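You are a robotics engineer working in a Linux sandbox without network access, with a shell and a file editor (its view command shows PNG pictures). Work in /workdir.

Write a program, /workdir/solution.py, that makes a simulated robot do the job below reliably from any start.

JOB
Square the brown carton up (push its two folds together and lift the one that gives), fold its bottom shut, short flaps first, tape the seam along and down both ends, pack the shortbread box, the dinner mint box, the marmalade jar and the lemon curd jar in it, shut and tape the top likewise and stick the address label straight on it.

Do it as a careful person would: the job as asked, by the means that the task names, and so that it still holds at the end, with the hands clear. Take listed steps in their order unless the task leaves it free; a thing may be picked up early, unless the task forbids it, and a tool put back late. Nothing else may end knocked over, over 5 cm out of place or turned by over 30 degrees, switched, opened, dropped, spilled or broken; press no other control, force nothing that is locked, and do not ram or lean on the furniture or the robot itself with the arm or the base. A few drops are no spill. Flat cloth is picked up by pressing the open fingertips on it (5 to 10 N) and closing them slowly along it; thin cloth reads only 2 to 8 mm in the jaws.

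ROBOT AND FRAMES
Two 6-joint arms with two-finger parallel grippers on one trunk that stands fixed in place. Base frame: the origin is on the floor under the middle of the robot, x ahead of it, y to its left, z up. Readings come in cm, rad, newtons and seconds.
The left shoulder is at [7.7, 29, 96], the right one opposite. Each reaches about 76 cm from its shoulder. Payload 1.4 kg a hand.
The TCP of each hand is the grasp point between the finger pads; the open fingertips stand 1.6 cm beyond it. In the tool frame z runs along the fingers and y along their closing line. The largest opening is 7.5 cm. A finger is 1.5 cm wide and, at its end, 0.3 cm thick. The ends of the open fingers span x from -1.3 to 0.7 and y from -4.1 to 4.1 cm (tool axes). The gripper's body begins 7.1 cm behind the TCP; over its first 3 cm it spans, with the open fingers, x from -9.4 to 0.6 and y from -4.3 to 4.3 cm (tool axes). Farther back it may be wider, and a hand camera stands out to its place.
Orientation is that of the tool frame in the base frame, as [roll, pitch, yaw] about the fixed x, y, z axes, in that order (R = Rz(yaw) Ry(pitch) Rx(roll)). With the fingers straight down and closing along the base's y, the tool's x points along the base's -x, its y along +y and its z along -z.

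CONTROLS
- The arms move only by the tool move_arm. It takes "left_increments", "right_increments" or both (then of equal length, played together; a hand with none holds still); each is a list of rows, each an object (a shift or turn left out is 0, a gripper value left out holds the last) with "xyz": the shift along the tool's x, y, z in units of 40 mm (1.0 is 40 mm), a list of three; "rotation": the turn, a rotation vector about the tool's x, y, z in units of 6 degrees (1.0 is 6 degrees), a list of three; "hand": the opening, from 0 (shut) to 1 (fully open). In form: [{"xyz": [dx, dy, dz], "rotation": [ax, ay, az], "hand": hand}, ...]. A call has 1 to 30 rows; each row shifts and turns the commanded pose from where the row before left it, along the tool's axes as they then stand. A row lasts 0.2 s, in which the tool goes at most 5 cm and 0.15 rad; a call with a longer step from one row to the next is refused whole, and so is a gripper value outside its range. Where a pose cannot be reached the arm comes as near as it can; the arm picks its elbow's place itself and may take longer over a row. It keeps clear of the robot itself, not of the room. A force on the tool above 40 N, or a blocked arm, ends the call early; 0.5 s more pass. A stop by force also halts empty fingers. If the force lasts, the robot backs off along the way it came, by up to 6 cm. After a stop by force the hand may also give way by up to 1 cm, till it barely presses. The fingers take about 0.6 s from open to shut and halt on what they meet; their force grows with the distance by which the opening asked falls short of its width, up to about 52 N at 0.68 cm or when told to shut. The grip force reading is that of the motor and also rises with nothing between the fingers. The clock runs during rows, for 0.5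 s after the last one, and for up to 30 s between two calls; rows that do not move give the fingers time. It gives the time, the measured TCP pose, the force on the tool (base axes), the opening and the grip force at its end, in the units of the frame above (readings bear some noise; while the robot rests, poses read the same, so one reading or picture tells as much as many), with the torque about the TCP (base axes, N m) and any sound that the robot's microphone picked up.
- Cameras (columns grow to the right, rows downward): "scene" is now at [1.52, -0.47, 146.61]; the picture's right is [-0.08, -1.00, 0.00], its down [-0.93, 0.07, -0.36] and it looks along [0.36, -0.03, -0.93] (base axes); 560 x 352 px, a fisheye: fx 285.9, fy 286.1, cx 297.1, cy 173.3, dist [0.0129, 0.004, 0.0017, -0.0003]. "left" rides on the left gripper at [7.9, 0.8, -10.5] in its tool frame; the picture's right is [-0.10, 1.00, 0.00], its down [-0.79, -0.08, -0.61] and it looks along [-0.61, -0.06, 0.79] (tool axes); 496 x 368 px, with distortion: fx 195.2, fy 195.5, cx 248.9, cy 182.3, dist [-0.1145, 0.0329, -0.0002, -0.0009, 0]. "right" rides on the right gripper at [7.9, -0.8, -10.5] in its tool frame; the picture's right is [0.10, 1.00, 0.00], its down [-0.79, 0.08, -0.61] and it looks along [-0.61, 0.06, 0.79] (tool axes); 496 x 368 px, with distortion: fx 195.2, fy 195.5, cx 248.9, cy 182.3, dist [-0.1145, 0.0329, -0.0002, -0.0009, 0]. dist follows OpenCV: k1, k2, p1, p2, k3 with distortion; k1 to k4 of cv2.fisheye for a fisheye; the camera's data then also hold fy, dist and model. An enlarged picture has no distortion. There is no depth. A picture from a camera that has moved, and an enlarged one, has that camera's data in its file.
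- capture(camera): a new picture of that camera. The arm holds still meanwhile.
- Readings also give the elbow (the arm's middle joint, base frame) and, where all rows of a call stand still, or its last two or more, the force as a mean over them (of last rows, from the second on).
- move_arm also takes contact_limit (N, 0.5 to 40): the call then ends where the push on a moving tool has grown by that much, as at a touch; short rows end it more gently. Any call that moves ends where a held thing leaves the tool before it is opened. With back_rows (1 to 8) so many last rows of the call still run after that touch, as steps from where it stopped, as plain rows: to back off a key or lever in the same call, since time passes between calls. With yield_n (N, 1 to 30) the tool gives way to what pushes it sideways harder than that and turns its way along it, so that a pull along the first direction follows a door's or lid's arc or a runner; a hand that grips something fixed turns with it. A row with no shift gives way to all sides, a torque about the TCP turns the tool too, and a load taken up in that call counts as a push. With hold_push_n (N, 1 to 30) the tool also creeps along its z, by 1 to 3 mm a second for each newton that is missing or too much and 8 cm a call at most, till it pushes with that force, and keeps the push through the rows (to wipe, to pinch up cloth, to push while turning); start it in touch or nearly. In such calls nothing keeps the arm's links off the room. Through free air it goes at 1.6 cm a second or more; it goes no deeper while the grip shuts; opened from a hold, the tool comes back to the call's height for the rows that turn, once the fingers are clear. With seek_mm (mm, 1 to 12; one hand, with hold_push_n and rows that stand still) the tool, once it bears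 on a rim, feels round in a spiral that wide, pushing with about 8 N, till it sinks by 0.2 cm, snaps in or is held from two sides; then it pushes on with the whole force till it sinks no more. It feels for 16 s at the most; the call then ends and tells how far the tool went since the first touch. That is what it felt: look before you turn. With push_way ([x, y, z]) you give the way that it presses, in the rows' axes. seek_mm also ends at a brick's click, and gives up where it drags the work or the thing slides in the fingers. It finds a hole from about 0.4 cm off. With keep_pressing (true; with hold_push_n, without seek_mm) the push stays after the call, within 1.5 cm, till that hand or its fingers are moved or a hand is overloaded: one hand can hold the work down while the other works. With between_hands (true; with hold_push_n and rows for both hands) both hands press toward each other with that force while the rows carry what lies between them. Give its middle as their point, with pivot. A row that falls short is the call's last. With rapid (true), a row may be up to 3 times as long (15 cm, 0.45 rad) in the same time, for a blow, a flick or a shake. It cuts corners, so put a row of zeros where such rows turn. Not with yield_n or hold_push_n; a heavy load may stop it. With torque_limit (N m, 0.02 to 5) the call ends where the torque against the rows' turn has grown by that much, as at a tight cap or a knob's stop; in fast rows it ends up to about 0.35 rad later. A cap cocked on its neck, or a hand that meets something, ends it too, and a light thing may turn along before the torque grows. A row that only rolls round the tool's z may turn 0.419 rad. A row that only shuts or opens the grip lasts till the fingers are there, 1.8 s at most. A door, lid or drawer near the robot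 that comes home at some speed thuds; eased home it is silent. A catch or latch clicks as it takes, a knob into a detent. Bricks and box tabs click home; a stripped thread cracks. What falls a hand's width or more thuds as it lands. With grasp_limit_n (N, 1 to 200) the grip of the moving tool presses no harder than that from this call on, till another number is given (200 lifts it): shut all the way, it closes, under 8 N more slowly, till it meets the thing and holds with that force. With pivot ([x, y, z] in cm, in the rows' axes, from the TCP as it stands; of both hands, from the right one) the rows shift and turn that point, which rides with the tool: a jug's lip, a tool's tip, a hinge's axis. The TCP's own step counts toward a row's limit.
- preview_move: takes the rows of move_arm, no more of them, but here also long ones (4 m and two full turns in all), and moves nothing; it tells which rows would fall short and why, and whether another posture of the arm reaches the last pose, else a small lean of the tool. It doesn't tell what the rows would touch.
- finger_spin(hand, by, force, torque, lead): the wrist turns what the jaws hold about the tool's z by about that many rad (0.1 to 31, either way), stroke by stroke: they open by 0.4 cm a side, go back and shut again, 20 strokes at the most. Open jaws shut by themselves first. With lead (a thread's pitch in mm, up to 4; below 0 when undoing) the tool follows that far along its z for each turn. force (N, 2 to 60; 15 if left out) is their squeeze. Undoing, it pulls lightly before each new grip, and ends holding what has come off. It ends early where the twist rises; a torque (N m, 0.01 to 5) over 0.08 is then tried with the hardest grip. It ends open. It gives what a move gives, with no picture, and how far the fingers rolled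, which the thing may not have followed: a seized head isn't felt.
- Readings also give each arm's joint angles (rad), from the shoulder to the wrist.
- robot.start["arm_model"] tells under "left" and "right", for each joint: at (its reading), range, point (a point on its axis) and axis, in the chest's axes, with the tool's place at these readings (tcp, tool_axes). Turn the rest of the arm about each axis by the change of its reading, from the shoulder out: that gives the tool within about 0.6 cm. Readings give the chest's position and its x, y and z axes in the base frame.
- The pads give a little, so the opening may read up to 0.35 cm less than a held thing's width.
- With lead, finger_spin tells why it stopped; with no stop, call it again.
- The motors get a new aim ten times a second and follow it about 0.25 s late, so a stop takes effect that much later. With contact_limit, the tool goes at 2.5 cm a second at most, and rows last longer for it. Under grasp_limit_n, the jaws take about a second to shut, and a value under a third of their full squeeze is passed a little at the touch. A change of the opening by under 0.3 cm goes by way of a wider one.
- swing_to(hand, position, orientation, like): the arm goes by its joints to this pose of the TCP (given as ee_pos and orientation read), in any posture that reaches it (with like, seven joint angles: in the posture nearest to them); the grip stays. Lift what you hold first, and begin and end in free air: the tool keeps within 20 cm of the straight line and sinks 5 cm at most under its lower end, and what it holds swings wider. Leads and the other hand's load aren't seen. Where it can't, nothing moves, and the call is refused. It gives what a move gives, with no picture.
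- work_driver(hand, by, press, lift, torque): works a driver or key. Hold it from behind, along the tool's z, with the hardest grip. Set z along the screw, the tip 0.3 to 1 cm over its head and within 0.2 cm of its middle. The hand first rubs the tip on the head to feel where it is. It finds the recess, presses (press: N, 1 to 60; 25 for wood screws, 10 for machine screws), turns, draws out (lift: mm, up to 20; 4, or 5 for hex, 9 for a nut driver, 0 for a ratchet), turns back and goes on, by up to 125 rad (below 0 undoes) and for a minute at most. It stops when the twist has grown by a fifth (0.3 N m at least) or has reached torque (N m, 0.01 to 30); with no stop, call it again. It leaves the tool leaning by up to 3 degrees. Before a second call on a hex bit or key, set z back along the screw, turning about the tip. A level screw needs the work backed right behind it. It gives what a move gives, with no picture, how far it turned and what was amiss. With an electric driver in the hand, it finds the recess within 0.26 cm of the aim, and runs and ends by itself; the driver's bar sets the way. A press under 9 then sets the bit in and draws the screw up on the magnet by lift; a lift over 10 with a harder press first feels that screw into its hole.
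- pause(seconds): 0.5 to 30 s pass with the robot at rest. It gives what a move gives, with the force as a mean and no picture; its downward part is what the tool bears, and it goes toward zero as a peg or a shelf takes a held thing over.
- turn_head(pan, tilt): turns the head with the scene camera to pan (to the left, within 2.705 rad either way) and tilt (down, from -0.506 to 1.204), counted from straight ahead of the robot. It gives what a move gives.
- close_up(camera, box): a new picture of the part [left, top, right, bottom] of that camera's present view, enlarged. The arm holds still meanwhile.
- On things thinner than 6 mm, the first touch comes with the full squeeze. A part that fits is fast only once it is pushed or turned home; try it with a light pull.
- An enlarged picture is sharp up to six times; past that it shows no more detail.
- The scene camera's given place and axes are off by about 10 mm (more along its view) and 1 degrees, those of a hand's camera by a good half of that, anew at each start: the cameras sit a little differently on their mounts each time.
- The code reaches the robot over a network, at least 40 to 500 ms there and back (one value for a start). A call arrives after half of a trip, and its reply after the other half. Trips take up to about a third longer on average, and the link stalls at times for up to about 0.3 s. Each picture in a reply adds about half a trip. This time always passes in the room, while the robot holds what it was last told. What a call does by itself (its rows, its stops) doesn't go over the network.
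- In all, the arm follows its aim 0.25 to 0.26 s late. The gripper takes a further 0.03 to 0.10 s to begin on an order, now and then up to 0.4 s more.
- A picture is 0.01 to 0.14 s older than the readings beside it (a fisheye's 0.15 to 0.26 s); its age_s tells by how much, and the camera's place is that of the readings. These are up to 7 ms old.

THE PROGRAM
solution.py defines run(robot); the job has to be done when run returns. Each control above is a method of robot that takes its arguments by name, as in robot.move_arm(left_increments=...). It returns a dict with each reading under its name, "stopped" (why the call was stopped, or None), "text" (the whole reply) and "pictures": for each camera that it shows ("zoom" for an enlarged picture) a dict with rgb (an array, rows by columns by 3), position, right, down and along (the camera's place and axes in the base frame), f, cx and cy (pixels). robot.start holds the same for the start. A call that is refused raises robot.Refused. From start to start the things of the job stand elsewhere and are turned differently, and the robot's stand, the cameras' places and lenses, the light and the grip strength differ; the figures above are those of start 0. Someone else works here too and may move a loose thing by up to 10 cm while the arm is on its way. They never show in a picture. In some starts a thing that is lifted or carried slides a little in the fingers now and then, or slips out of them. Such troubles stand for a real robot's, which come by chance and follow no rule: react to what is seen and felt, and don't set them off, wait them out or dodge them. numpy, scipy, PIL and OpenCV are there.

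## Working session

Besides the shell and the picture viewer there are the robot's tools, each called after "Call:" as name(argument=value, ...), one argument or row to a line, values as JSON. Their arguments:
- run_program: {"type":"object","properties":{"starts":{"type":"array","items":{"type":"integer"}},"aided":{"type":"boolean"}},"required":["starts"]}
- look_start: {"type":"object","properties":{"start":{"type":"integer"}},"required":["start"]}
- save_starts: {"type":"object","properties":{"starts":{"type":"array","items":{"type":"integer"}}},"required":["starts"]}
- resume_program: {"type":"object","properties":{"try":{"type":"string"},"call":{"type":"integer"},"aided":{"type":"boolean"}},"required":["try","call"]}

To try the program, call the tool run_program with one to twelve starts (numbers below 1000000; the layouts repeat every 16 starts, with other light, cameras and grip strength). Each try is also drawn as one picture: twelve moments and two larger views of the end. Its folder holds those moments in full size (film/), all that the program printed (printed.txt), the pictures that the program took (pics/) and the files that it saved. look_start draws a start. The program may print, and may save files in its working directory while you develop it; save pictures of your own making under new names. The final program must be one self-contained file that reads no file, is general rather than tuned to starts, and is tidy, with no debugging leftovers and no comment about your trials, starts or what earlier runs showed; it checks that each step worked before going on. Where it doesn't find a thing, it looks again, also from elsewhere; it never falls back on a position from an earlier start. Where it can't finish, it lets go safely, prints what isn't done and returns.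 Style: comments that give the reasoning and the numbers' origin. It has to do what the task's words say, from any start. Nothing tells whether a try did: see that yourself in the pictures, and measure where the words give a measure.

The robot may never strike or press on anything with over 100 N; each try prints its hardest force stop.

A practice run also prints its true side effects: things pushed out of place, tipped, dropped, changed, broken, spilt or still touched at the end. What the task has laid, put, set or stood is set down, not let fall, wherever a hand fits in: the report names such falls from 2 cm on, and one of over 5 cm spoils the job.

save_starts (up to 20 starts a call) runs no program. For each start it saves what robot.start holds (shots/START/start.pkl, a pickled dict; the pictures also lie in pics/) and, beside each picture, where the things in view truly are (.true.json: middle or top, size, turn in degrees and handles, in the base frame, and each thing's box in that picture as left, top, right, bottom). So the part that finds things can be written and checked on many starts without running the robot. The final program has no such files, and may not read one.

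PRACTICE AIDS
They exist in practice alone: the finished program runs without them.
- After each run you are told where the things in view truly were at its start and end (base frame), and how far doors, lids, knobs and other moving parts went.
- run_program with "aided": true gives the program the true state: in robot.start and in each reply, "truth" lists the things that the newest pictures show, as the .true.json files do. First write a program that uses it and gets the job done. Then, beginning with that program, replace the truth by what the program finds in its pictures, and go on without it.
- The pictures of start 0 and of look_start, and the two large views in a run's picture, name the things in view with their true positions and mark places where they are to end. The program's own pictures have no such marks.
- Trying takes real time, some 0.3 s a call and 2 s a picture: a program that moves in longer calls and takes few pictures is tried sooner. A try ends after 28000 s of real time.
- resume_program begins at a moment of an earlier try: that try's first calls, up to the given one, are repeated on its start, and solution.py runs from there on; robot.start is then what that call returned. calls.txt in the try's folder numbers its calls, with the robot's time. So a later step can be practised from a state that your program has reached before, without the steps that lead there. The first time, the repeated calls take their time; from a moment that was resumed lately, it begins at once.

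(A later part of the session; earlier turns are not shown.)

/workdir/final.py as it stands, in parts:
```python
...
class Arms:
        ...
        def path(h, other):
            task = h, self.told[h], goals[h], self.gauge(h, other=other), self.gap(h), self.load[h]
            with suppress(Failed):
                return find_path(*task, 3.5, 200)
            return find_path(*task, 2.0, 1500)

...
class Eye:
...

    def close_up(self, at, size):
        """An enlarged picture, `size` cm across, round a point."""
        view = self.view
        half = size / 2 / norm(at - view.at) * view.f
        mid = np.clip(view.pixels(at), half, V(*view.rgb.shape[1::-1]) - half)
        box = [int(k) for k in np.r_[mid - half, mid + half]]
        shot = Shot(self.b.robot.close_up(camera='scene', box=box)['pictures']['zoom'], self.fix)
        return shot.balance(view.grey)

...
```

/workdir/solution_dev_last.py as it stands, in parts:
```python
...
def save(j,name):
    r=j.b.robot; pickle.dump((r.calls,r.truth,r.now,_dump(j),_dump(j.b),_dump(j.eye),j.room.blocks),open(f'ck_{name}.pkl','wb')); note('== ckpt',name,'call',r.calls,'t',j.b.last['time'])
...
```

Call:
run_program(
  starts=[76,77,78,79,80,81,82,83,84,85],
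)

```text
start 76: the program ran to its end; ended at 391 s after 213 calls; force stops 0; side effects: gift tape gun is still touched; picture: runs/084_start76/film.png
truly, at the start (base frame, cm): brown carton middle [49.1, -18.9, 74.2], turned -109.0 degrees; shortbread box middle [58.0, 8.3, 75.8], turned -62.0 degrees; brown carton inside top [44.9, -17.4, 82.8], turned -109.0 degrees; dinner mint box middle [69.6, -26.2, 75.5], turned -175.0 degrees; marmalade jar middle [68.9, 3.4, 77.0], turned -113.0 degrees; lemon curd jar middle [44.4, 5.9, 77.0], turned -15.0 degrees; address label middle [67.6, -37.8, 81.5], turned -102.0 degrees; brown carton back bottom flap middle [34.6, -31.9, 75.2], turned to 0.0 degrees (shut 90.0, open 0.0); brown carton back wall middle [43.5, -35.0, 75.2], turned to 178.0 degrees (shut 90.0, open 0.0); brown carton front bottom flap middle [40.2, -15.8, 74.2], turned to 0.0 degrees (shut 90.0, open 0.0); brown carton left bottom flap middle [41.8, -12.6, 74.9], turned to 0.0 degrees (shut 90.0, open 0.0); brown carton back top flap middle [52.4, -38.0, 75.2], turned to 0.0 degrees (shut 90.0, open 0.0); microwave timer dial middle [58.0, 31.6, 100.7], turned to 0.0 degrees (shut 0.0, open 300.0); brown carton left wall middle [50.3, -15.6, 74.9], turned to 2.0 degrees (shut 90.0, open 0.0); microwave power dial middle [58.0, 31.6, 110.4], turned to 180.0 degrees (shut 0.0, open 180.0); brown carton front top flap middle [58.0, -22.0, 74.2], turned to 0.0 degrees (shut 90.0, open 0.0)
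truly, at the end (base frame, cm): brown carton middle [38.1, -21.6, 87.6], turned -53.0 degrees; shortbread box middle [58.0, 8.3, 75.8], turned -62.0 degrees; brown carton inside top [45.0, -16.3, 92.1], turned -53.0 degrees; dinner mint box middle [37.1, 16.0, 75.5], turned -163.0 degrees; marmalade jar middle [68.9, 3.4, 77.0], turned -113.0 degrees; lemon curd jar middle [44.4, 5.9, 77.0], turned -15.0 degrees; address label middle [67.6, -37.8, 81.5], turned -102.0 degrees; red tape gun middle [45.4, -56.1, 84.5], turned 33.0 degrees; microwave timer dial middle [58.0, 31.6, 100.7], turned to 0.0 degrees (shut 0.0, open 300.0); microwave power dial middle [58.0, 31.6, 110.4], turned to 180.0 degrees (shut 0.0, open 180.0); microwave door middle [60.8, 54.6, 105.1], turned to 0.0 degrees (shut 0.0, open 100.0); brown carton right wall middle [52.5, -26.0, 87.6], turned to 89.7 degrees (shut 90.0, open 0.0); label feeder middle [70.1, -38.4, 77.7], turned -102.0 degrees; brown carton front top flap middle [38.2, -21.5, 78.3], turned to 0.4 degrees (shut 90.0, open 0.0); brown carton right bottom flap middle [49.8, -22.6, 92.3], turned to 89.9 degrees (shut 90.0, open 0.0); brown carton front bottom flap middle [41.6, -18.9, 92.7], turned to 90.2 degrees (shut 90.0, open 0.0)
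truly, parts that move: brown carton back bottom flap turns from 90 (shut) to 0 (open) degrees: 0 at the start, 0 to 90.3 on the way, 90.1 at the end; brown carton back wall turns from 90 (shut) to 0 (open) degrees: 178 at the start, 45 to 178 on the way, 90.3 at the end; brown carton front bottom flap turns from 90 (shut) to 0 (open) degrees: 0 at the start, 0 to 90.3 on the way, 90.2 at the end; brown carton left bottom flap turns from 90 (shut) to 0 (open) degrees: 0 at the start, 0 to 145.4 on the way, 89.9 at the end; brown carton back top flap turns from 90 (shut) to 0 (open) degrees: 0 at the start, -1.9 to 4 on the way, 1.7 at the end; microwave timer dial turns from 0 (shut) to 300 (open) degrees: 0 at the start, 0 to 0 on the way, 0 at the end; brown carton left wall turns from 90 (shut) to 0 (open) degrees: 2 at the start, 2 to 135 on the way, 89.7 at the end; microwave power dial turns from 0 (shut) to 180 (open) degrees: 180 at the start, 180 to 180 on the way, 180 at the end
Trying again: stopped in row 26 (left hand): the arm was blocked (hand on something outside); the commanded pose is now the measured one
Trying again: stopped in row 24 (right hand): the arm was blocked; the commanded pose is now the measured one
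Stopped: stopped in row 6 (right hand): the arm was blocked; the commanded pose is now the measured one. Not done: tape the bottom, turn the carton over, pack the shortbread box, pack the dinner mint box, pack the marmalade jar, pack the lemon curd jar, fold the top shut, tape the top, put the tape gun back, stick the label on

start 77: the program ran to its end; ended at 875 s after 422 calls; force stops 0; side effects: none; picture: runs/084_start77/film.png
truly, at the start (base frame, cm): brown carton middle [42.5, -5.0, 74.2], turned -90.0 degrees; shortbread box middle [48.6, 15.2, 75.8], turned 42.0 degrees; brown carton inside top [38.0, -5.0, 82.8], turned -90.0 degrees; dinner mint box middle [65.8, -5.0, 75.5], turned -11.0 degrees; marmalade jar middle [62.7, 18.8, 77.0], turned 77.0 degrees; lemon curd jar middle [41.0, 27.8, 77.0], turned -74.0 degrees; address label middle [63.5, -28.5, 81.5], turned -90.0 degrees; brown carton back bottom flap middle [33.1, -22.0, 75.2], turned to 0.0 degrees (shut 90.0, open 0.0); brown carton front bottom flap middle [33.1, -5.0, 74.2], turned to 0.0 degrees (shut 90.0, open 0.0); brown carton left bottom flap middle [33.5, -1.5, 74.9], turned to 0.0 degrees (shut 90.0, open 0.0); brown carton back wall middle [42.5, -22.0, 75.2], turned to 178.0 degrees (shut 90.0, open 0.0); microwave timer dial middle [53.0, 41.7, 100.7], turned to 0.0 degrees (shut 0.0, open 300.0); brown carton left wall middle [42.5, -1.5, 74.9], turned to 2.0 degrees (shut 90.0, open 0.0); microwave power dial middle [53.0, 41.7, 110.4], turned to 180.0 degrees (shut 0.0, open 180.0); brown carton back top flap middle [51.9, -22.0, 75.2], turned to 0.0 degrees (shut 90.0, open 0.0); brown carton front top flap middle [51.9, -5.0, 74.2],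 turned to 0.0 degrees (shut 90.0, open 0.0)
truly, at the end (base frame, cm): brown carton middle [49.7, 4.3, 79.2], turned -40.0 degrees; brown carton inside top [44.1, -2.4, 74.8], turned -40.0 degrees; lemon curd jar middle [36.1, -0.7, 77.7], turned 7.0 degrees; address label middle [42.2, -5.6, 84.5], turned 50.0 degrees; microwave timer dial middle [53.0, 41.7, 100.7], turned to 0.0 degrees (shut 0.0, open 300.0); microwave power dial middle [53.0, 41.7, 110.4], turned to 180.0 degrees (shut 0.0, open 180.0); red tape gun middle [46.2, -46.4, 76.9], turned 10.0 degrees; microwave door middle [55.8, 64.6, 105.1], turned to 0.0 degrees (shut 0.0, open 100.0); brown carton back wall middle [38.7, -9.2, 79.2], turned to 90.9 degrees (shut 90.0, open 0.0); brown carton back top flap middle [41.5, -5.9, 84.3], turned to 90.0 degrees (shut 90.0, open 0.0); brown carton right top flap middle [50.2, -7.6, 83.9], turned to 89.8 degrees (shut 90.0, open 0.0); top sink unit drawer middle [59.6, 64.5, 78.8], slid to 0.0 (shut 0.0, open 47.5); brown carton left wall middle [34.8, 5.3, 79.2], turned to 89.1 degrees (shut 90.0, open 0.0); brown carton left top flap middle [38.2, 2.6, 83.9], turned to 89.8 degrees (shut 90.0, open 0.0)
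truly, parts that move: brown carton back bottom flap turns from 90 (shut) to 0 (open) degrees: 0 at the start, 0 to 90.3 on the way, 90 at the end; brown carton front bottom flap turns from 90 (shut) to 0 (open) degrees: 0 at the start, 0 to 90.1 on the way, 90 at the end; brown carton left bottom flap turns from 90 (shut) to 0 (open) degrees: 0 at the start, 0 to 141.9 on the way, 89.7 at the end; brown carton back wall turns from 90 (shut) to 0 (open) degrees: 178 at the start, 45 to 178 on the way, 90.9 at the end; microwave timer dial turns from 0 (shut) to 300 (open) degrees: 0 at the start, 0 to 0 on the way, 0 at the end; brown carton left wall turns from 90 (shut) to 0 (open) degrees: 2 at the start, 2 to 135 on the way, 89.1 at the end; microwave power dial turns from 0 (shut) to 180 (open) degrees: 180 at the start, 180 to 180 on the way, 180 at the end; brown carton back top flap turns from 90 (shut) to 0 (open) degrees: 0 at the start, 0 to 90.2 on the way, 90 at the end
The carton is packed, taped and labelled.

start 78: the program ran to its end; ended at 828 s after 390 calls; force stops 0; side effects: none; picture: runs/084_start78/film.png
truly, at the start (base frame, cm): brown carton middle [41.8, -2.8, 74.2], turned -89.0 degrees; shortbread box middle [55.4, 18.2, 75.8], turned -160.0 degrees; brown carton inside top [37.4, -2.9, 82.8], turned -89.0 degrees; dinner mint box middle [61.7, 4.0, 75.5], turned -103.0 degrees; marmalade jar middle [69.4, 22.1, 77.0], turned 16.0 degrees; lemon curd jar middle [41.9, 14.7, 77.0], turned -13.0 degrees; address label middle [68.1, -33.0, 81.5], turned -80.0 degrees; brown carton back bottom flap middle [32.6, -19.9, 75.2], turned to 0.0 degrees (shut 90.0, open 0.0); brown carton back wall middle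 [42.0, -19.8, 75.2], turned to 178.0 degrees (shut 90.0, open 0.0); brown carton front bottom flap middle [32.4, -2.9, 74.2], turned to 0.0 degrees (shut 90.0, open 0.0); brown carton left bottom flap middle [32.8, 0.6, 74.9], turned to 0.0 degrees (shut 90.0, open 0.0); brown carton left wall middle [41.8, 0.7, 74.9], turned to 2.0 degrees (shut 90.0, open 0.0); brown carton back top flap middle [51.4, -19.7, 75.2], turned to 0.0 degrees (shut 90.0, open 0.0); brown carton front top flap middle [51.2, -2.7, 74.2], turned to 0.0 degrees (shut 90.0, open 0.0); brown carton left top flap middle [50.8, 0.8, 74.9], turned to 0.0 degrees (shut 90.0, open 0.0); microwave timer dial middle [58.0, 36.7, 100.7], turned to 0.0 degrees (shut 0.0, open 300.0)
truly, at the end (base frame, cm): brown carton middle [51.9, 1.6, 79.2], turned -40.0 degrees; lemon curd jar middle [49.3, -12.2, 77.7], turned -43.0 degrees; address label middle [44.6, -8.2, 84.5], turned 49.0 degrees; microwave timer dial middle [58.0, 36.7, 100.7], turned to 0.0 degrees (shut 0.0, open 300.0); microwave power dial middle [58.0, 36.7, 110.4], turned to 180.0 degrees (shut 0.0, open 180.0); microwave door middle [60.8, 59.6, 105.1], turned to 0.0 degrees (shut 0.0, open 100.0); red tape gun middle [51.8, -52.3, 76.9], turned -7.0 degrees; brown carton back wall middle [40.7, -11.7, 79.2], turned to 90.3 degrees (shut 90.0, open 0.0); brown carton back top flap middle [43.5, -8.4, 84.3], turned to 90.0 degrees (shut 90.0, open 0.0); brown carton right top flap middle [52.3, -10.2, 83.9], turned to 89.8 degrees (shut 90.0, open 0.0); brown carton right wall middle [55.6, -13.0, 79.2], turned to 89.7 degrees (shut 90.0, open 0.0); brown carton back bottom flap middle [43.5, -8.4, 74.2], turned to 90.0 degrees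 (shut 90.0, open 0.0); top sink unit drawer middle [64.6, 59.5, 78.8], slid to 0.0 (shut 0.0, open 47.5)
truly, parts that move: brown carton back bottom flap turns from 90 (shut) to 0 (open) degrees: 0 at the start, 0 to 90.3 on the way, 90 at the end; brown carton back wall turns from 90 (shut) to 0 (open) degrees: 178 at the start, 45 to 178 on the way, 90.3 at the end; brown carton front bottom flap turns from 90 (shut) to 0 (open) degrees: 0 at the start, 0 to 90.3 on the way, 90 at the end; brown carton left bottom flap turns from 90 (shut) to 0 (open) degrees: 0 at the start, 0 to 150.7 on the way, 89.7 at the end; brown carton left wall turns from 90 (shut) to 0 (open) degrees: 2 at the start, 2 to 135 on the way, 89.7 at the end; brown carton back top flap turns from 90 (shut) to 0 (open) degrees: 0 at the start, 0 to 90.1 on the way, 90 at the end; brown carton front top flap turns from 90 (shut) to 0 (open) degrees: 0 at the start, -0.5 to 90.3 on the way, 90.1 at the end; brown carton left top flap turns from 90 (shut) to 0 (open) degrees: 0 at the start, 0 to 128.3 on the way, 89.8 at the end
The carton is packed, taped and labelled.

start 79: the program ran to its end; ended at 861 s after 406 calls; force stops 0; side effects: none; picture: runs/084_start79/film.png
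truly, at the start (base frame, cm): brown carton middle [43.1, -13.0, 74.2], turned -98.0 degrees; shortbread box middle [30.9, 7.8, 75.8], turned 163.0 degrees; brown carton inside top [38.7, -12.4, 82.8], turned -98.0 degrees; dinner mint box middle [61.8, 6.4, 75.5], turned -114.0 degrees; marmalade jar middle [57.8, 18.1, 77.0], turned -30.0 degrees; lemon curd jar middle [30.5, 21.3, 77.0], turned 126.0 degrees; address label middle [64.2, -31.6, 81.5], turned -92.0 degrees; microwave timer dial middle [48.0, 36.6, 100.7], turned to 0.0 degrees (shut 0.0, open 300.0); microwave power dial middle [48.0, 36.6, 110.4], turned to 180.0 degrees (shut 0.0, open 180.0); brown carton back bottom flap middle [31.4, -28.5, 75.2], turned to 0.0 degrees (shut 90.0, open 0.0); brown carton front bottom flap middle [33.8, -11.7, 74.2], turned to 0.0 degrees (shut 90.0, open 0.0); brown carton left bottom flap middle [34.7, -8.3, 74.9], turned to 0.0 degrees (shut 90.0, open 0.0); brown carton back wall middle [40.7, -29.8, 75.2], turned to 178.0 degrees (shut 90.0, open 0.0); brown carton left wall middle [43.6, -9.5, 74.9], turned to 2.0 degrees (shut 90.0, open 0.0); microwave door middle [50.8, 59.6, 105.1], turned to 0.0 degrees (shut 0.0, open 100.0); brown carton back top flap middle [50.0, -31.2, 75.2], turned to 0.0 degrees (shut 90.0, open 0.0)
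truly, at the end (base frame, cm): brown carton middle [43.8, -9.8, 79.2], turned -57.0 degrees; marmalade jar middle [35.2, -5.8, 77.7], turned 39.0 degrees; address label middle [34.3, -17.2, 84.5], turned 33.0 degrees; microwave timer dial middle [48.0, 36.6, 100.7], turned to 0.0 degrees (shut 0.0, open 300.0); microwave power dial middle [48.0, 36.6, 110.4], turned to 180.0 degrees (shut 0.0, open 180.0); microwave door middle [50.8, 59.6, 105.1], turned to 0.0 degrees (shut 0.0, open 100.0); brown carton right top flap middle [40.8, -21.3, 83.9], turned to 89.8 degrees (shut 90.0, open 0.0); brown carton back top flap middle [33.0, -17.1, 84.3], turned to 90.1 degrees (shut 90.0, open 0.0); red tape gun middle [42.3, -54.7, 76.9], turned 3.0 degrees; brown carton right wall middle [43.2, -24.9, 79.2], turned to 89.2 degrees (shut 90.0, open 0.0); brown carton back wall middle [29.4, -19.4, 79.2], turned to 90.8 degrees (shut 90.0, open 0.0); brown carton front top flap middle [40.2, -12.2, 84.3], turned to 90.1 degrees (shut 90.0, open 0.0); top sink unit drawer middle [54.6, 59.5, 78.8], slid to 0.0 (shut 0.0, open 47.5); brown carton left top flap middle [32.4, -8.0, 83.9], turned to 89.8 degrees (shut 90.0, open 0.0); microwave turntable middle [67.3, 58.7, 95.8], turned to 0.0 degrees (shut 0.0, open 90.0); brown carton left bottom flap middle [32.4, -8.0, 74.5], turned to 89.7 degrees (shut 90.0, open 0.0)
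truly, parts that move: microwave timer dial turns from 0 (shut) to 300 (open) degrees: 0 at the start, 0 to 0 on the way, 0 at the end; microwave power dial turns from 0 (shut) to 180 (open) degrees: 180 at the start, 180 to 180 on the way, 180 at the end; brown carton back bottom flap turns from 90 (shut) to 0 (open) degrees: 0 at the start, -1.5 to 90.3 on the way, 90 at the end; brown carton front bottom flap turns from 90 (shut) to 0 (open) degrees: 0 at the start, -1.5 to 90.3 on the way, 90 at the end; brown carton left bottom flap turns from 90 (shut) to 0 (open) degrees: 0 at the start, 0 to 150.8 on the way, 89.7 at the end; brown carton back wall turns from 90 (shut) to 0 (open) degrees: 178 at the start, 45 to 178 on the way, 90.8 at the end; brown carton left wall turns from 90 (shut) to 0 (open) degrees: 2 at the start, 2 to 135 on the way, 89.2 at the end; microwave door turns from 0 (shut) to 100 (open) degrees: 0 at the start, 0 to 0 on the way, 0 at the end
Trying again: the fold did not give
The carton is packed, taped and labelled.

start 80: the program ran to its end; ended at 915 s after 432 calls; force stops 1, the hardest at 40 N; side effects: none; picture: runs/084_start80/film.png
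truly, at the start (base frame, cm): shortbread box middle [65.5, 14.0, 75.8], turned 95.0 degrees; brown carton inside top [43.0, 0.0, 82.8], turned -90.0 degrees; dinner mint box middle [66.2, -5.2, 75.5], turned 116.0 degrees; marmalade jar middle [49.9, 34.3, 77.0], turned 111.0 degrees; lemon curd jar middle [41.6, 35.6, 77.0], turned -94.0 degrees; address label middle [68.5, -23.5, 81.5], turned -90.0 degrees; brown carton left bottom flap middle [38.5, 3.5, 74.9], turned to 0.0 degrees (shut 90.0, open 0.0); brown carton front bottom flap middle [38.1, 0.0, 74.2], turned to 0.0 degrees (shut 90.0, open 0.0); brown carton left wall middle [47.5, 3.5, 74.9], turned to 2.0 degrees (shut 90.0, open 0.0); red tape gun middle [51.4, -41.6, 76.9], turned 10.0 degrees; brown carton right bottom flap middle [38.5, -20.5, 74.5], turned to -0.0 degrees (shut 90.0, open 0.0); brown carton left top flap middle [56.5, 3.5, 74.9], turned to 0.0 degrees (shut 90.0, open 0.0); brown carton back bottom flap middle [38.1, -17.0, 75.2], turned to 0.0 degrees (shut 90.0, open 0.0); brown carton front top flap middle [56.9, 0.0, 74.2], turned to 0.0 degrees (shut 90.0, open 0.0); brown carton back wall middle [47.5, -17.0, 75.2], turned to 178.0 degrees (shut 90.0, open 0.0); microwave timer dial middle [58.0, 46.6, 100.7], turned to 0.0 degrees (shut 0.0, open 300.0)
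truly, at the end (base frame, cm): brown carton middle [51.4, -11.8, 79.2], turned -56.0 degrees; dinner mint box middle [42.2, -20.0, 76.1], turned 123.0 degrees; lemon curd jar middle [36.9, -12.8, 77.7], turned -33.0 degrees; address label middle [68.5, -23.5, 81.5], turned -90.0 degrees; red tape gun middle [49.5, -40.7, 76.9], turned 43.0 degrees; brown carton right wall middle [51.0, -26.8, 79.2], turned to 89.8 degrees (shut 90.0, open 0.0); brown carton right top flap middle [48.6, -23.2, 83.9], turned to 89.9 degrees (shut 90.0, open 0.0); brown carton back wall middle [37.0, -21.5, 79.2], turned to 90.2 degrees (shut 90.0, open 0.0); brown carton back top flap middle [40.6, -19.1, 84.3], turned to 90.0 degrees (shut 90.0, open 0.0); microwave timer dial middle [58.0, 46.6, 100.7], turned to 0.0 degrees (shut 0.0, open 300.0); microwave power dial middle [58.0, 46.6, 110.4], turned to 180.0 degrees (shut 0.0, open 180.0); brown carton front top flap middle [47.8, -14.2, 84.3], turned to 90.2 degrees (shut 90.0, open 0.0); label feeder middle [71.1, -23.5, 77.7], turned -90.0 degrees; brown carton left top flap middle [39.8, -10.1, 83.9], turned to 89.9 degrees (shut 90.0, open 0.0); brown carton left wall middle [37.4, -6.5, 79.2], turned to 89.8 degrees (shut 90.0, open 0.0); microwave door middle [60.8, 69.6, 105.1], turned to 0.0 degrees (shut 0.0, open 100.0)
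truly, parts that move: brown carton left bottom flap turns from 90 (shut) to 0 (open) degrees: 0 at the start, 0 to 154.1 on the way, 89.7 at the end; brown carton front bottom flap turns from 90 (shut) to 0 (open) degrees: 0 at the start, -1.5 to 90.3 on the way, 90 at the end; brown carton left wall turns from 90 (shut) to 0 (open) degrees: 2 at the start, 2 to 135 on the way, 89.8 at the end; brown carton right bottom flap turns from 90 (shut) to 0 (open) degrees: -0 at the start, -0 to 146.2 on the way, 89.7 at the end; brown carton left top flap turns from 90 (shut) to 0 (open) degrees: 0 at the start, 0 to 112.5 on the way, 89.9 at the end; brown carton back bottom flap turns from 90 (shut) to 0 (open) degrees: 0 at the start, -1.5 to 90.3 on the way, 90 at the end; brown carton front top flap turns from 90 (shut) to 0 (open) degrees: 0 at the start, -0.5 to 90.3 on the way, 90.2 at the end; brown carton back wall turns from 90 (shut) to 0 (open) degrees: 178 at the start, 45 to 178 on the way, 90.2 at the end
Trying again: stopped in row 7 (left hand): the force on the tool passed its limit at 40 N (the readings are from after the stop); the commanded pose is now the measured one
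Trying again: stopped in row 25 (right hand): the arm was blocked; the commanded pose is now the measured one
Stopped: stopped in row 6 (right hand): the arm was blocked; the commanded pose is now the measured one. Not done: tape the top, put the tape gun back, stick the label on

start 81: the program ran to its end; ended at 1094 s after 452 calls; force stops 0; side effects: none; picture: runs/084_start81/film.png
truly, at the start (base frame, cm): brown carton middle [29.8, -2.9, 74.2], turned -79.0 degrees; shortbread box middle [52.0, 7.8, 75.8], turned 9.0 degrees; brown carton inside top [25.4, -3.8, 82.8], turned -79.0 degrees; dinner mint box middle [53.9, 29.1, 75.5], turned 102.0 degrees; marmalade jar middle [28.0, 18.0, 77.0], turned -62.0 degrees; lemon curd jar middle [40.3, 28.2, 77.0], turned -79.0 degrees; address label middle [52.8, -22.5, 81.5], turned -97.0 degrees; brown carton back wall middle [33.2, -19.5, 75.2], turned to 178.0 degrees (shut 90.0, open 0.0); brown carton back bottom flap middle [24.0, -21.4, 75.2], turned to 0.0 degrees (shut 90.0, open 0.0); brown carton back top flap middle [42.4, -17.7, 75.2], turned to 0.0 degrees (shut 90.0, open 0.0); brown carton left wall middle [29.1, 0.5, 74.9], turned to 2.0 degrees (shut 90.0, open 0.0); brown carton front bottom flap middle [20.6, -4.8, 74.2], turned to 0.0 degrees (shut 90.0, open 0.0); brown carton front top flap middle [39.0, -1.0, 74.2], turned to 0.0 degrees (shut 90.0, open 0.0); brown carton left bottom flap middle [20.3, -1.2, 74.9], turned to 0.0 degrees (shut 90.0, open 0.0); brown carton left top flap middle [37.9, 2.3, 74.9], turned to 0.0 degrees (shut 90.0, open 0.0); label feeder middle [55.4, -22.8, 77.7], turned -97.0 degrees
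truly, at the end (base frame, cm): brown carton middle [43.3, 10.2, 79.2], turned -38.0 degrees; lemon curd jar middle [43.2, -5.3, 77.7], turned -113.0 degrees; address label middle [36.3, 0.3, 84.5], turned 52.0 degrees; microwave timer dial middle [43.0, 46.7, 100.7], turned to 0.0 degrees (shut 0.0, open 300.0); microwave power dial middle [43.0, 46.7, 110.4], turned to 180.0 degrees (shut 0.0, open 180.0); red tape gun middle [41.1, -45.6, 76.9], turned 17.0 degrees; microwave door middle [45.8, 69.6, 105.1], turned to 0.0 degrees (shut 0.0, open 100.0); label feeder middle [55.4, -22.8, 77.7], turned -97.0 degrees; brown carton left top flap middle [31.8, 8.1, 83.9], turned to 89.8 degrees (shut 90.0, open 0.0); brown carton left wall middle [28.4, 10.7, 79.2], turned to 89.5 degrees (shut 90.0, open 0.0); top sink unit drawer middle [49.6, 69.5, 78.8], slid to 0.0 (shut 0.0, open 47.5); brown carton front top flap middle [40.7, 6.8, 84.3], turned to 90.1 degrees (shut 90.0, open 0.0); brown carton back wall middle [32.8, -3.7, 79.2], turned to 90.5 degrees (shut 90.0, open 0.0); brown carton left bottom flap middle [31.8, 8.1, 74.5], turned to 89.7 degrees (shut 90.0, open 0.0); brown carton back top flap middle [35.4, -0.2, 84.3], turned to 89.8 degrees (shut 90.0, open 0.0)
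truly, parts that move: brown carton back wall turns from 90 (shut) to 0 (open) degrees: 178 at the start, 45 to 178 on the way, 90.5 at the end; brown carton back bottom flap turns from 90 (shut) to 0 (open) degrees: 0 at the start, -1.5 to 90.3 on the way, 90 at the end; brown carton back top flap turns from 90 (shut) to 0 (open) degrees: 0 at the start, -1.4 to 90.2 on the way, 89.8 at the end; brown carton left wall turns from 90 (shut) to 0 (open) degrees: 2 at the start, 2 to 135 on the way, 89.5 at the end; brown carton front bottom flap turns from 90 (shut) to 0 (open) degrees: 0 at the start, -1.5 to 90.1 on the way, 90 at the end; brown carton front top flap turns from 90 (shut) to 0 (open) degrees: 0 at the start, -1.5 to 90.3 on the way, 90.1 at the end; brown carton left bottom flap turns from 90 (shut) to 0 (open) degrees: 0 at the start, 0 to 141.9 on the way, 89.7 at the end; brown carton left top flap turns from 90 (shut) to 0 (open) degrees: 0 at the start, 0 to 124 on the way, 89.8 at the end
Trying again: the tape was not cut
The carton is packed, taped and labelled.

start 82: the program ran to its end; ended at 868 s after 395 calls; force stops 0; side effects: none; picture: runs/084_start82/film.png
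truly, at the start (base frame, cm): brown carton middle [33.3, -10.4, 74.2], turned -95.0 degrees; shortbread box middle [48.2, 17.5, 75.8], turned -81.0 degrees; brown carton inside top [28.9, -10.0, 82.8], turned -95.0 degrees; dinner mint box middle [51.0, 4.6, 75.5], turned 163.0 degrees; marmalade jar middle [31.3, 9.2, 77.0], turned -65.0 degrees; lemon curd jar middle [39.3, 24.4, 77.0], turned 80.0 degrees; address label middle [59.4, -34.4, 81.5], turned -74.0 degrees; microwave timer dial middle [48.0, 36.7, 100.7], turned to 0.0 degrees (shut 0.0, open 300.0); brown carton left wall middle [33.6, -6.9, 74.9], turned to 2.0 degrees (shut 90.0, open 0.0); brown carton left bottom flap middle [24.7, -6.1, 74.9], turned to 0.0 degrees (shut 90.0, open 0.0); brown carton front bottom flap middle [24.0, -9.6, 74.2], turned to 0.0 degrees (shut 90.0, open 0.0); microwave power dial middle [48.0, 36.7, 110.4], turned to 180.0 degrees (shut 0.0, open 180.0); brown carton left top flap middle [42.6, -7.7, 74.9], turned to 0.0 degrees (shut 90.0, open 0.0); brown carton front top flap middle [42.7, -11.3, 74.2], turned to 0.0 degrees (shut 90.0, open 0.0); brown carton back wall middle [31.8, -27.3, 75.2], turned to 178.0 degrees (shut 90.0, open 0.0); brown carton back bottom flap middle [22.4, -26.5, 75.2], turned to 0.0 degrees (shut 90.0, open 0.0)
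truly, at the end (base frame, cm): brown carton middle [44.3, -13.3, 79.2], turned -58.0 degrees; dinner mint box middle [34.8, -21.0, 76.1], turned 125.0 degrees; address label middle [34.6, -20.5, 84.5], turned 32.0 degrees; microwave timer dial middle [48.0, 36.7, 100.7], turned to 0.0 degrees (shut 0.0, open 300.0); microwave power dial middle [48.0, 36.7, 110.4], turned to 180.0 degrees (shut 0.0, open 180.0); microwave door middle [50.8, 59.6, 105.1], turned to 0.0 degrees (shut 0.0, open 100.0); brown carton right top flap middle [41.2, -24.7, 83.9], turned to 89.8 degrees (shut 90.0, open 0.0); brown carton back top flap middle [33.4, -20.5, 84.3], turned to 90.0 degrees (shut 90.0, open 0.0); brown carton back wall middle [29.7, -22.8, 79.2], turned to 90.8 degrees (shut 90.0, open 0.0); brown carton right wall middle [43.5, -28.4, 79.2], turned to 89.2 degrees (shut 90.0, open 0.0); red tape gun middle [42.6, -51.7, 76.9], turned 11.0 degrees; brown carton front top flap middle [40.6, -15.7, 84.3], turned to 90.1 degrees (shut 90.0, open 0.0); brown carton left top flap middle [32.8, -11.4, 83.9], turned to 89.8 degrees (shut 90.0, open 0.0); top sink unit drawer middle [54.6, 59.5, 78.8], slid to 0.0 (shut 0.0, open 47.5); microwave turntable middle [67.3, 58.8, 95.8], turned to 0.0 degrees (shut 0.0, open 90.0); brown carton left wall middle [30.5, -7.8, 79.2], turned to 89.2 degrees (shut 90.0, open 0.0)
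truly, parts that move: microwave timer dial turns from 0 (shut) to 300 (open) degrees: 0 at the start, 0 to 0 on the way, 0 at the end; brown carton left wall turns from 90 (shut) to 0 (open) degrees: 2 at the start, 2 to 135 on the way, 89.2 at the end; brown carton left bottom flap turns from 90 (shut) to 0 (open) degrees: 0 at the start, 0 to 147.5 on the way, 89.7 at the end; brown carton front bottom flap turns from 90 (shut) to 0 (open) degrees: 0 at the start, -1.5 to 90.3 on the way, 90 at the end; microwave power dial turns from 0 (shut) to 180 (open) degrees: 180 at the start, 180 to 180 on the way, 180 at the end; brown carton left top flap turns from 90 (shut) to 0 (open) degrees: 0 at the start, 0 to 115.3 on the way, 89.8 at the end; brown carton front top flap turns from 90 (shut) to 0 (open) degrees: 0 at the start, -0.3 to 90.3 on the way, 90.1 at the end; brown carton back wall turns from 90 (shut) to 0 (open) degrees: 178 at the start, 45 to 178 on the way, 90.8 at the end
Trying again: the carton has been moved
The carton is packed, taped and labelled.

start 83: the program ran to its end; ended at 820 s after 393 calls; force stops 0; side effects: none; picture: runs/084_start83/film.png
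truly, at the start (base frame, cm): brown carton middle [43.6, -7.4, 74.2], turned -98.0 degrees; shortbread box middle [39.6, 16.0, 75.8], turned 178.0 degrees; brown carton inside top [39.2, -6.7, 82.8], turned -98.0 degrees; dinner mint box middle [63.6, 9.5, 75.5], turned 110.0 degrees; marmalade jar middle [58.4, 21.0, 77.0], turned 179.0 degrees; lemon curd jar middle [40.1, 25.6, 77.0], turned 11.0 degrees; address label middle [67.1, -29.1, 81.5], turned -84.0 degrees; brown carton back bottom flap middle [31.9, -22.8, 75.2], turned to 0.0 degrees (shut 90.0, open 0.0); brown carton front bottom flap middle [34.4, -6.0, 74.2], turned to 0.0 degrees (shut 90.0, open 0.0); brown carton left bottom flap middle [35.3, -2.6, 74.9], turned to 0.0 degrees (shut 90.0, open 0.0); microwave timer dial middle [53.0, 41.7, 100.7], turned to 0.0 degrees (shut 0.0, open 300.0); brown carton back wall middle [41.1, -24.2, 75.2], turned to 178.0 degrees (shut 90.0, open 0.0); microwave power dial middle [53.0, 41.7, 110.4], turned to 180.0 degrees (shut 0.0, open 180.0); brown carton left wall middle [44.2, -3.9, 74.9], turned to 2.0 degrees (shut 90.0, open 0.0); brown carton back top flap middle [50.4, -25.6, 75.2], turned to 0.0 degrees (shut 90.0, open 0.0); brown carton front top flap middle [52.9, -8.8, 74.2], turned to 0.0 degrees (shut 90.0, open 0.0)
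truly, at the end (base frame, cm): brown carton middle [48.8, -11.3, 79.2], turned -54.0 degrees; lemon curd jar middle [34.2, -12.0, 77.7], turned 80.0 degrees; address label middle [39.1, -19.4, 84.5], turned 37.0 degrees; microwave timer dial middle [53.0, 41.7, 100.7], turned to 0.0 degrees (shut 0.0, open 300.0); microwave power dial middle [53.0, 41.7, 110.4], turned to 180.0 degrees (shut 0.0, open 180.0); brown carton back top flap middle [38.3, -19.2, 84.3], turned to 90.0 degrees (shut 90.0, open 0.0); brown carton back wall middle [34.8, -21.7, 79.2], turned to 90.9 degrees (shut 90.0, open 0.0); brown carton right top flap middle [46.4, -22.9, 83.9], turned to 89.8 degrees (shut 90.0, open 0.0); brown carton right wall middle [49.0, -26.4, 79.2], turned to 89.1 degrees (shut 90.0, open 0.0); microwave door middle [55.8, 64.6, 105.1], turned to 0.0 degrees (shut 0.0, open 100.0); red tape gun middle [53.3, -45.2, 76.9], turned 6.0 degrees; brown carton front top flap middle [45.3, -13.8, 84.3], turned to 90.1 degrees (shut 90.0, open 0.0); brown carton back bottom flap middle [38.3, -19.2, 74.2], turned to 90.0 degrees (shut 90.0, open 0.0); brown carton left top flap middle [37.2, -10.1, 83.9], turned to 89.8 degrees (shut 90.0, open 0.0); brown carton left wall middle [34.6, -6.6, 79.2], turned to 89.1 degrees (shut 90.0, open 0.0); brown carton left bottom flap middle [37.2, -10.1, 74.5], turned to 89.7 degrees (shut 90.0, open 0.0)
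truly, parts that move: brown carton back bottom flap turns from 90 (shut) to 0 (open) degrees: 0 at the start, -1.5 to 90.3 on the way, 90 at the end; brown carton front bottom flap turns from 90 (shut) to 0 (open) degrees: 0 at the start, -1.5 to 90.3 on the way, 90 at the end; brown carton left bottom flap turns from 90 (shut) to 0 (open) degrees: 0 at the start, 0 to 136.2 on the way, 89.7 at the end; microwave timer dial turns from 0 (shut) to 300 (open) degrees: 0 at the start, 0 to 0 on the way, 0 at the end; brown carton back wall turns from 90 (shut) to 0 (open) degrees: 178 at the start, 45 to 178 on the way, 90.9 at the end; microwave power dial turns from 0 (shut) to 180 (open) degrees: 180 at the start, 180 to 180 on the way, 180 at the end; brown carton left wall turns from 90 (shut) to 0 (open) degrees: 2 at the start, 2 to 135 on the way, 89.1 at the end; brown carton back top flap turns from 90 (shut) to 0 (open) degrees: 0 at the start, -0.3 to 90.2 on the way, 90 at the end
The carton is packed, taped and labelled.

start 84: the program ran to its end; ended at 420 s after 260 calls; force stops 1, the hardest at 40 N; side effects: gift carton right bottom is still touched; picture: runs/084_start84/film.png
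truly, at the start (base frame, cm): brown carton middle [29.4, -4.0, 74.2], turned -89.0 degrees; shortbread box middle [37.1, 20.9, 75.8], turned 102.0 degrees; brown carton inside top [24.9, -4.1, 82.8], turned -89.0 degrees; dinner mint box middle [56.5, -5.9, 75.5], turned 73.0 degrees; marmalade jar middle [45.8, 24.8, 77.0], turned -80.0 degrees; lemon curd jar middle [28.7, 21.1, 77.0], turned -16.0 degrees; address label middle [58.9, -28.1, 81.5], turned -85.0 degrees; brown carton back wall middle [29.6, -21.0, 75.2], turned to 178.0 degrees (shut 90.0, open 0.0); brown carton back top flap middle [38.9, -20.9, 75.2], turned to 0.0 degrees (shut 90.0, open 0.0); brown carton left wall middle [29.4, -0.5, 74.9], turned to 2.0 degrees (shut 90.0, open 0.0); brown carton front top flap middle [38.8, -4.0, 74.2], turned to 0.0 degrees (shut 90.0, open 0.0); brown carton left top flap middle [38.4, -0.4, 74.9], turned to 0.0 degrees (shut 90.0, open 0.0); brown carton back bottom flap middle [20.2, -21.1, 75.2], turned to 0.0 degrees (shut 90.0, open 0.0); brown carton front bottom flap middle [20.0, -4.1, 74.2], turned to 0.0 degrees (shut 90.0, open 0.0); brown carton left bottom flap middle [20.4, -0.6, 74.9], turned to 0.0 degrees (shut 90.0, open 0.0); microwave power dial middle [43.0, 41.7, 110.4], turned to 180.0 degrees (shut 0.0, open 180.0)
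truly, at the end (base frame, cm): brown carton middle [29.5, -13.3, 74.2], turned -91.0 degrees; shortbread box middle [37.1, 20.9, 75.8], turned 102.0 degrees; brown carton inside top [25.1, -13.2, 82.8], turned -91.0 degrees; dinner mint box middle [48.1, 14.7, 75.5], turned 13.0 degrees; marmalade jar middle [45.8, 24.8, 77.0], turned -80.0 degrees; lemon curd jar middle [28.7, 21.1, 77.0], turned -16.0 degrees; address label middle [58.9, -28.1, 81.5], turned -85.0 degrees; microwave timer dial middle [43.0, 41.7, 100.7], turned to 0.0 degrees (shut 0.0, open 300.0); microwave power dial middle [43.0, 41.7, 110.4], turned to 180.0 degrees (shut 0.0, open 180.0); brown carton right wall middle [29.3, -25.8, 82.9], turned to 87.9 degrees (shut 90.0, open 0.0); brown carton right top flap middle [38.3, -25.9, 82.8], turned to 0.1 degrees (shut 90.0, open 0.0); brown carton right bottom flap middle [20.3, -25.5, 82.8], turned to 0.3 degrees (shut 90.0, open 0.0); microwave door middle [45.8, 64.6, 105.1], turned to 0.0 degrees (shut 0.0, open 100.0); red tape gun middle [36.5, -50.2, 76.9], turned 15.0 degrees; brown carton back wall middle [29.5, -13.9, 91.5], turned to 92.1 degrees (shut 90.0, open 0.0); brown carton back top flap middle [38.9, -14.1, 91.5], turned to 0.2 degrees (shut 90.0, open 0.0)
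truly, parts that move: brown carton back wall turns from 90 (shut) to 0 (open) degrees: 178 at the start, 45 to 178 on the way, 92.1 at the end; brown carton back top flap turns from 90 (shut) to 0 (open) degrees: 0 at the start, 0 to 0.3 on the way, 0.2 at the end; brown carton left wall turns from 90 (shut) to 0 (open) degrees: 2 at the start, 2 to 135 on the way, 90 at the end; brown carton front top flap turns from 90 (shut) to 0 (open) degrees: 0 at the start, 0 to 0.3 on the way, 0.2 at the end; brown carton left top flap turns from 90 (shut) to 0 (open) degrees: 0 at the start, 0 to 1.5 on the way, 0.9 at the end; brown carton back bottom flap turns from 90 (shut) to 0 (open) degrees: 0 at the start, -1.2 to 1.8 on the way, 1.2 at the end; brown carton front bottom flap turns from 90 (shut) to 0 (open) degrees: 0 at the start, 0 to 1.8 on the way, 0.8 at the end; brown carton left bottom flap turns from 90 (shut) to 0 (open) degrees: 0 at the start, -1.3 to 0 on the way, -1.1 at the end
Trying again: the fold did not give
Trying again: the fold did not give
Trying again: the fold did not give
Trying again: stopped in row 1 (left hand): the force on the tool passed its limit at 40 N (the readings are from after the stop); the commanded pose is now the measured one
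Trying again: the fold did not give
Trying again: the fold did not give
Trying again: the carton did not stay open
Trying again: no free way for the left arm
Stopped: no free way for the left arm. Not done: square the carton up, stand it on its top, fold the bottom shut, turn the tape gun round, tape the bottom, turn the carton over, pack the shortbread box, pack the dinner mint box, pack the marmalade jar, pack the lemon curd jar, fold the top shut, tape the top, put the tape gun back, stick the label on

start 85: the program ran to its end; ended at 923 s after 417 calls; force stops 0; side effects: none; picture: runs/084_start85/film.png
truly, at the start (base frame, cm): shortbread box middle [57.0, 5.1, 75.8], turned -64.0 degrees; brown carton inside top [36.5, -11.7, 82.8], turned -108.0 degrees; dinner mint box middle [59.6, -24.6, 75.5], turned 108.0 degrees; marmalade jar middle [31.9, 11.4, 77.0], turned 9.0 degrees; lemon curd jar middle [45.8, 7.7, 77.0], turned -3.0 degrees; address label middle [58.1, -38.3, 81.5], turned -103.0 degrees; brown carton back bottom flap middle [26.5, -26.3, 75.2], turned to 0.0 degrees (shut 90.0, open 0.0); brown carton back wall middle [35.4, -29.2, 75.2], turned to 178.0 degrees (shut 90.0, open 0.0); brown carton front bottom flap middle [31.8, -10.1, 74.2], turned to 0.0 degrees (shut 90.0, open 0.0); brown carton back top flap middle [44.3, -32.1, 75.2], turned to 0.0 degrees (shut 90.0, open 0.0); brown carton left bottom flap middle [33.3, -6.9, 74.9], turned to 0.0 degrees (shut 90.0, open 0.0); brown carton left wall middle [41.8, -9.7, 74.9], turned to 2.0 degrees (shut 90.0, open 0.0); brown carton front top flap middle [49.7, -16.0, 74.2], turned to 0.0 degrees (shut 90.0, open 0.0); brown carton left top flap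 middle [50.4, -12.6, 74.9], turned to 0.0 degrees (shut 90.0, open 0.0); microwave timer dial middle [48.0, 31.6, 100.7], turned to 0.0 degrees (shut 0.0, open 300.0); microwave power dial middle [48.0, 31.6, 110.4], turned to 180.0 degrees (shut 0.0, open 180.0)
truly, at the end (base frame, cm): brown carton middle [52.5, -0.5, 79.2], turned -46.0 degrees; brown carton inside top [46.3, -6.5, 74.8], turned -46.0 degrees; dinner mint box middle [45.2, -10.3, 76.1], turned -47.0 degrees; marmalade jar middle [43.5, 1.7, 77.7], turned 87.0 degrees; lemon curd jar middle [38.3, -4.1, 77.7], turned 87.0 degrees; address label middle [44.5, -9.5, 84.5], turned 44.0 degrees; microwave timer dial middle [48.0, 31.6, 100.7], turned to 0.0 degrees (shut 0.0, open 300.0); microwave power dial middle [48.0, 31.6, 110.4], turned to 180.0 degrees (shut 0.0, open 180.0); microwave door middle [50.8, 54.6, 105.1], turned to 0.0 degrees (shut 0.0, open 100.0); red tape gun middle [44.3, -57.4, 76.9], turned -8.0 degrees; top sink unit drawer middle [54.6, 54.5, 78.8], slid to 0.0 (shut 0.0, open 47.5); brown carton back wall middle [40.2, -12.7, 79.2], turned to 90.4 degrees (shut 90.0, open 0.0); brown carton back top flap middle [43.3, -9.7, 84.3], turned to 89.9 degrees (shut 90.0, open 0.0); label feeder middle [60.7, -38.8, 77.7], turned -103.0 degrees; microwave turntable middle [67.3, 53.7, 95.8], turned to 0.0 degrees (shut 0.0, open 90.0); brown carton right top flap middle [51.8, -12.2, 83.9], turned to 89.8 degrees (shut 90.0, open 0.0)
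truly, parts that move: brown carton back bottom flap turns from 90 (shut) to 0 (open) degrees: 0 at the start, 0 to 90.3 on the way, 90 at the end; brown carton back wall turns from 90 (shut) to 0 (open) degrees: 178 at the start, 45 to 178 on the way, 90.4 at the end; brown carton front bottom flap turns from 90 (shut) to 0 (open) degrees: 0 at the start, 0 to 90.2 on the way, 90 at the end; brown carton back top flap turns from 90 (shut) to 0 (open) degrees: 0 at the start, -0.6 to 90.1 on the way, 89.9 at the end; brown carton left bottom flap turns from 90 (shut) to 0 (open) degrees: 0 at the start, 0 to 142.7 on the way, 89.7 at the end; brown carton left wall turns from 90 (shut) to 0 (open) degrees: 2 at the start, 2 to 135 on the way, 89.6 at the end; brown carton front top flap turns from 90 (shut) to 0 (open) degrees: 0 at the start, -1.5 to 90.3 on the way, 90 at the end; brown carton left top flap turns from 90 (shut) to 0 (open) degrees: 0 at the start, 0 to 113 on the way, 89.8 at the end
Trying again: a pose is out of reach
The carton is packed, taped and labelled.
```

```bash
cd /workdir; for s in 76 80; do echo "== $s"; tail -42 runs/084_start$s/calls.txt | sed 's/move_arm/m/; s/close_up/ZOOM/; s/ s / /' | cut -c1-60 | tr '\n' ';'; echo; done; grep -n "    def let_go" -A32 final.py; python3 - <<'E'
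from PIL import Image, ImageDraw
import glob,os
W=300
im=Image.new('RGB',(W*6,W*4))
for r,s in enumerate((76,80)):
    fs=sorted(glob.glob(f'runs/084_start{s}/pics/*_zoom.png'))[-11:]+[sorted(glob.glob(f'runs/084_start{s}/film/*.png'))[-1]]
    for k,f in enumerate(fs):
        a=Image.open(f).convert('RGB'); a.thumbnail((W,W)); ImageDraw.Draw(a).text((3,3),f'{s} '+os.path.basename(f)[:7],fill='yellow')
        im.paste(a,(k%6*W,(2*r+k//6)*W))
im.save('tmp/v.png')
E
```

```text
== 76
172 298.8 m;173 301.8 m;174 301.8 ZOOM;175 303.5 m;176 307.1 m;177 309.4 m;178 309.5 preview_move;179 311.3 m;180 314.3 m;181 318.1 m;182 318.2 ZOOM;183 319.7 m;184 319.8 ZOOM;185 320.8 m;186 323.1 m;187 324.2 m;188 325.4 m;189 328.4 m;190 332.2 m;191 334.1 m;192 339.8 m;193 345.0 m;194 348.1 pause;195 349.9 m;196 351.1 m;197 354.1 pause;198 355.9 m;199 357.6 m;200 360.6 pause;201 362.4 m;202 364.2 m;203 367.3 pause;204 369.7 m;205 371.7 m;206 374.7 pause;207 376.6 m;208 378.3 m;209 381.3 pause;210 384.0 m;211 385.9 m;212 387.7 m;213 391.2 m;
== 80
391 820.2 m;392 823.9 m;393 826.5 m;394 826.7 preview_move;395 828.8 m;396 831.9 m;397 835.9 m;398 836.1 ZOOM;399 837.6 m;400 839.9 m;401 841.3 m;402 844.5 m;403 849.0 m;404 851.0 m;405 855.8 m;406 861.7 m;407 864.9 pause;408 866.7 m;409 868.7 m;410 871.1 m;411 874.3 pause;412 876.0 m;413 877.8 m;414 881.0 pause;415 882.9 m;416 885.0 m;417 888.2 pause;418 890.1 m;419 891.7 m;420 894.9 pause;421 896.9 m;422 898.3 m;423 901.5 pause;424 903.3 m;425 905.2 m;426 908.0 m;427 909.0 swing_to;428 909.2 ZOOM;429 910.3 m;430 911.9 m;431 913.4 m;432 914.9 m;
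1212:    def let_go(self):
1213-        """After a mishap: put back what the hands still carry, and get them clear."""
1214-        for tries_left in (2, 1, 0):
1215-            # Fingers that have lost their hold take a second or two to shut.
1216-            self.b.last = self.b.robot.pause(seconds=2.5)
1217-            try:
1218-                for hand in [h for h in self.holds if self.b.gap(h) < 1]:
1219-                    self.release(hand, 0)
1220-                self.back_off()
1221-                self.rest()
1222-                for hand, (name, *_) in list(self.holds.items()):
1223-                    if name == 'gun':
1224-                        self.lay_gun(*self.poses[name])
1225-                    else:
1226-                        self.stand(hand, *self.poses[name])
1227-                return self.rest()
1228-            except Failed:
1229-                if not tries_left:
1230-                    raise
1231-
1232-    def attempt(self, step, *args, tries=3):
1233-        """Do a step. If it fails, let go, look at everything afresh and have another go."""
1234-        for _ in range(tries - 1):
1235-            try:
1236-                return step(*args)
1237-            except Failed as trouble:
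1238-                print(f'Trying again: {trouble}')
1239-                self.let_go()
1240-                self.see_carton()
1241-                for name in [n for n in self.poses if self.room.has(n)]:
1242-                    with suppress(Failed):
1243-                        self.see(name)
1244-        return step(*args)
```

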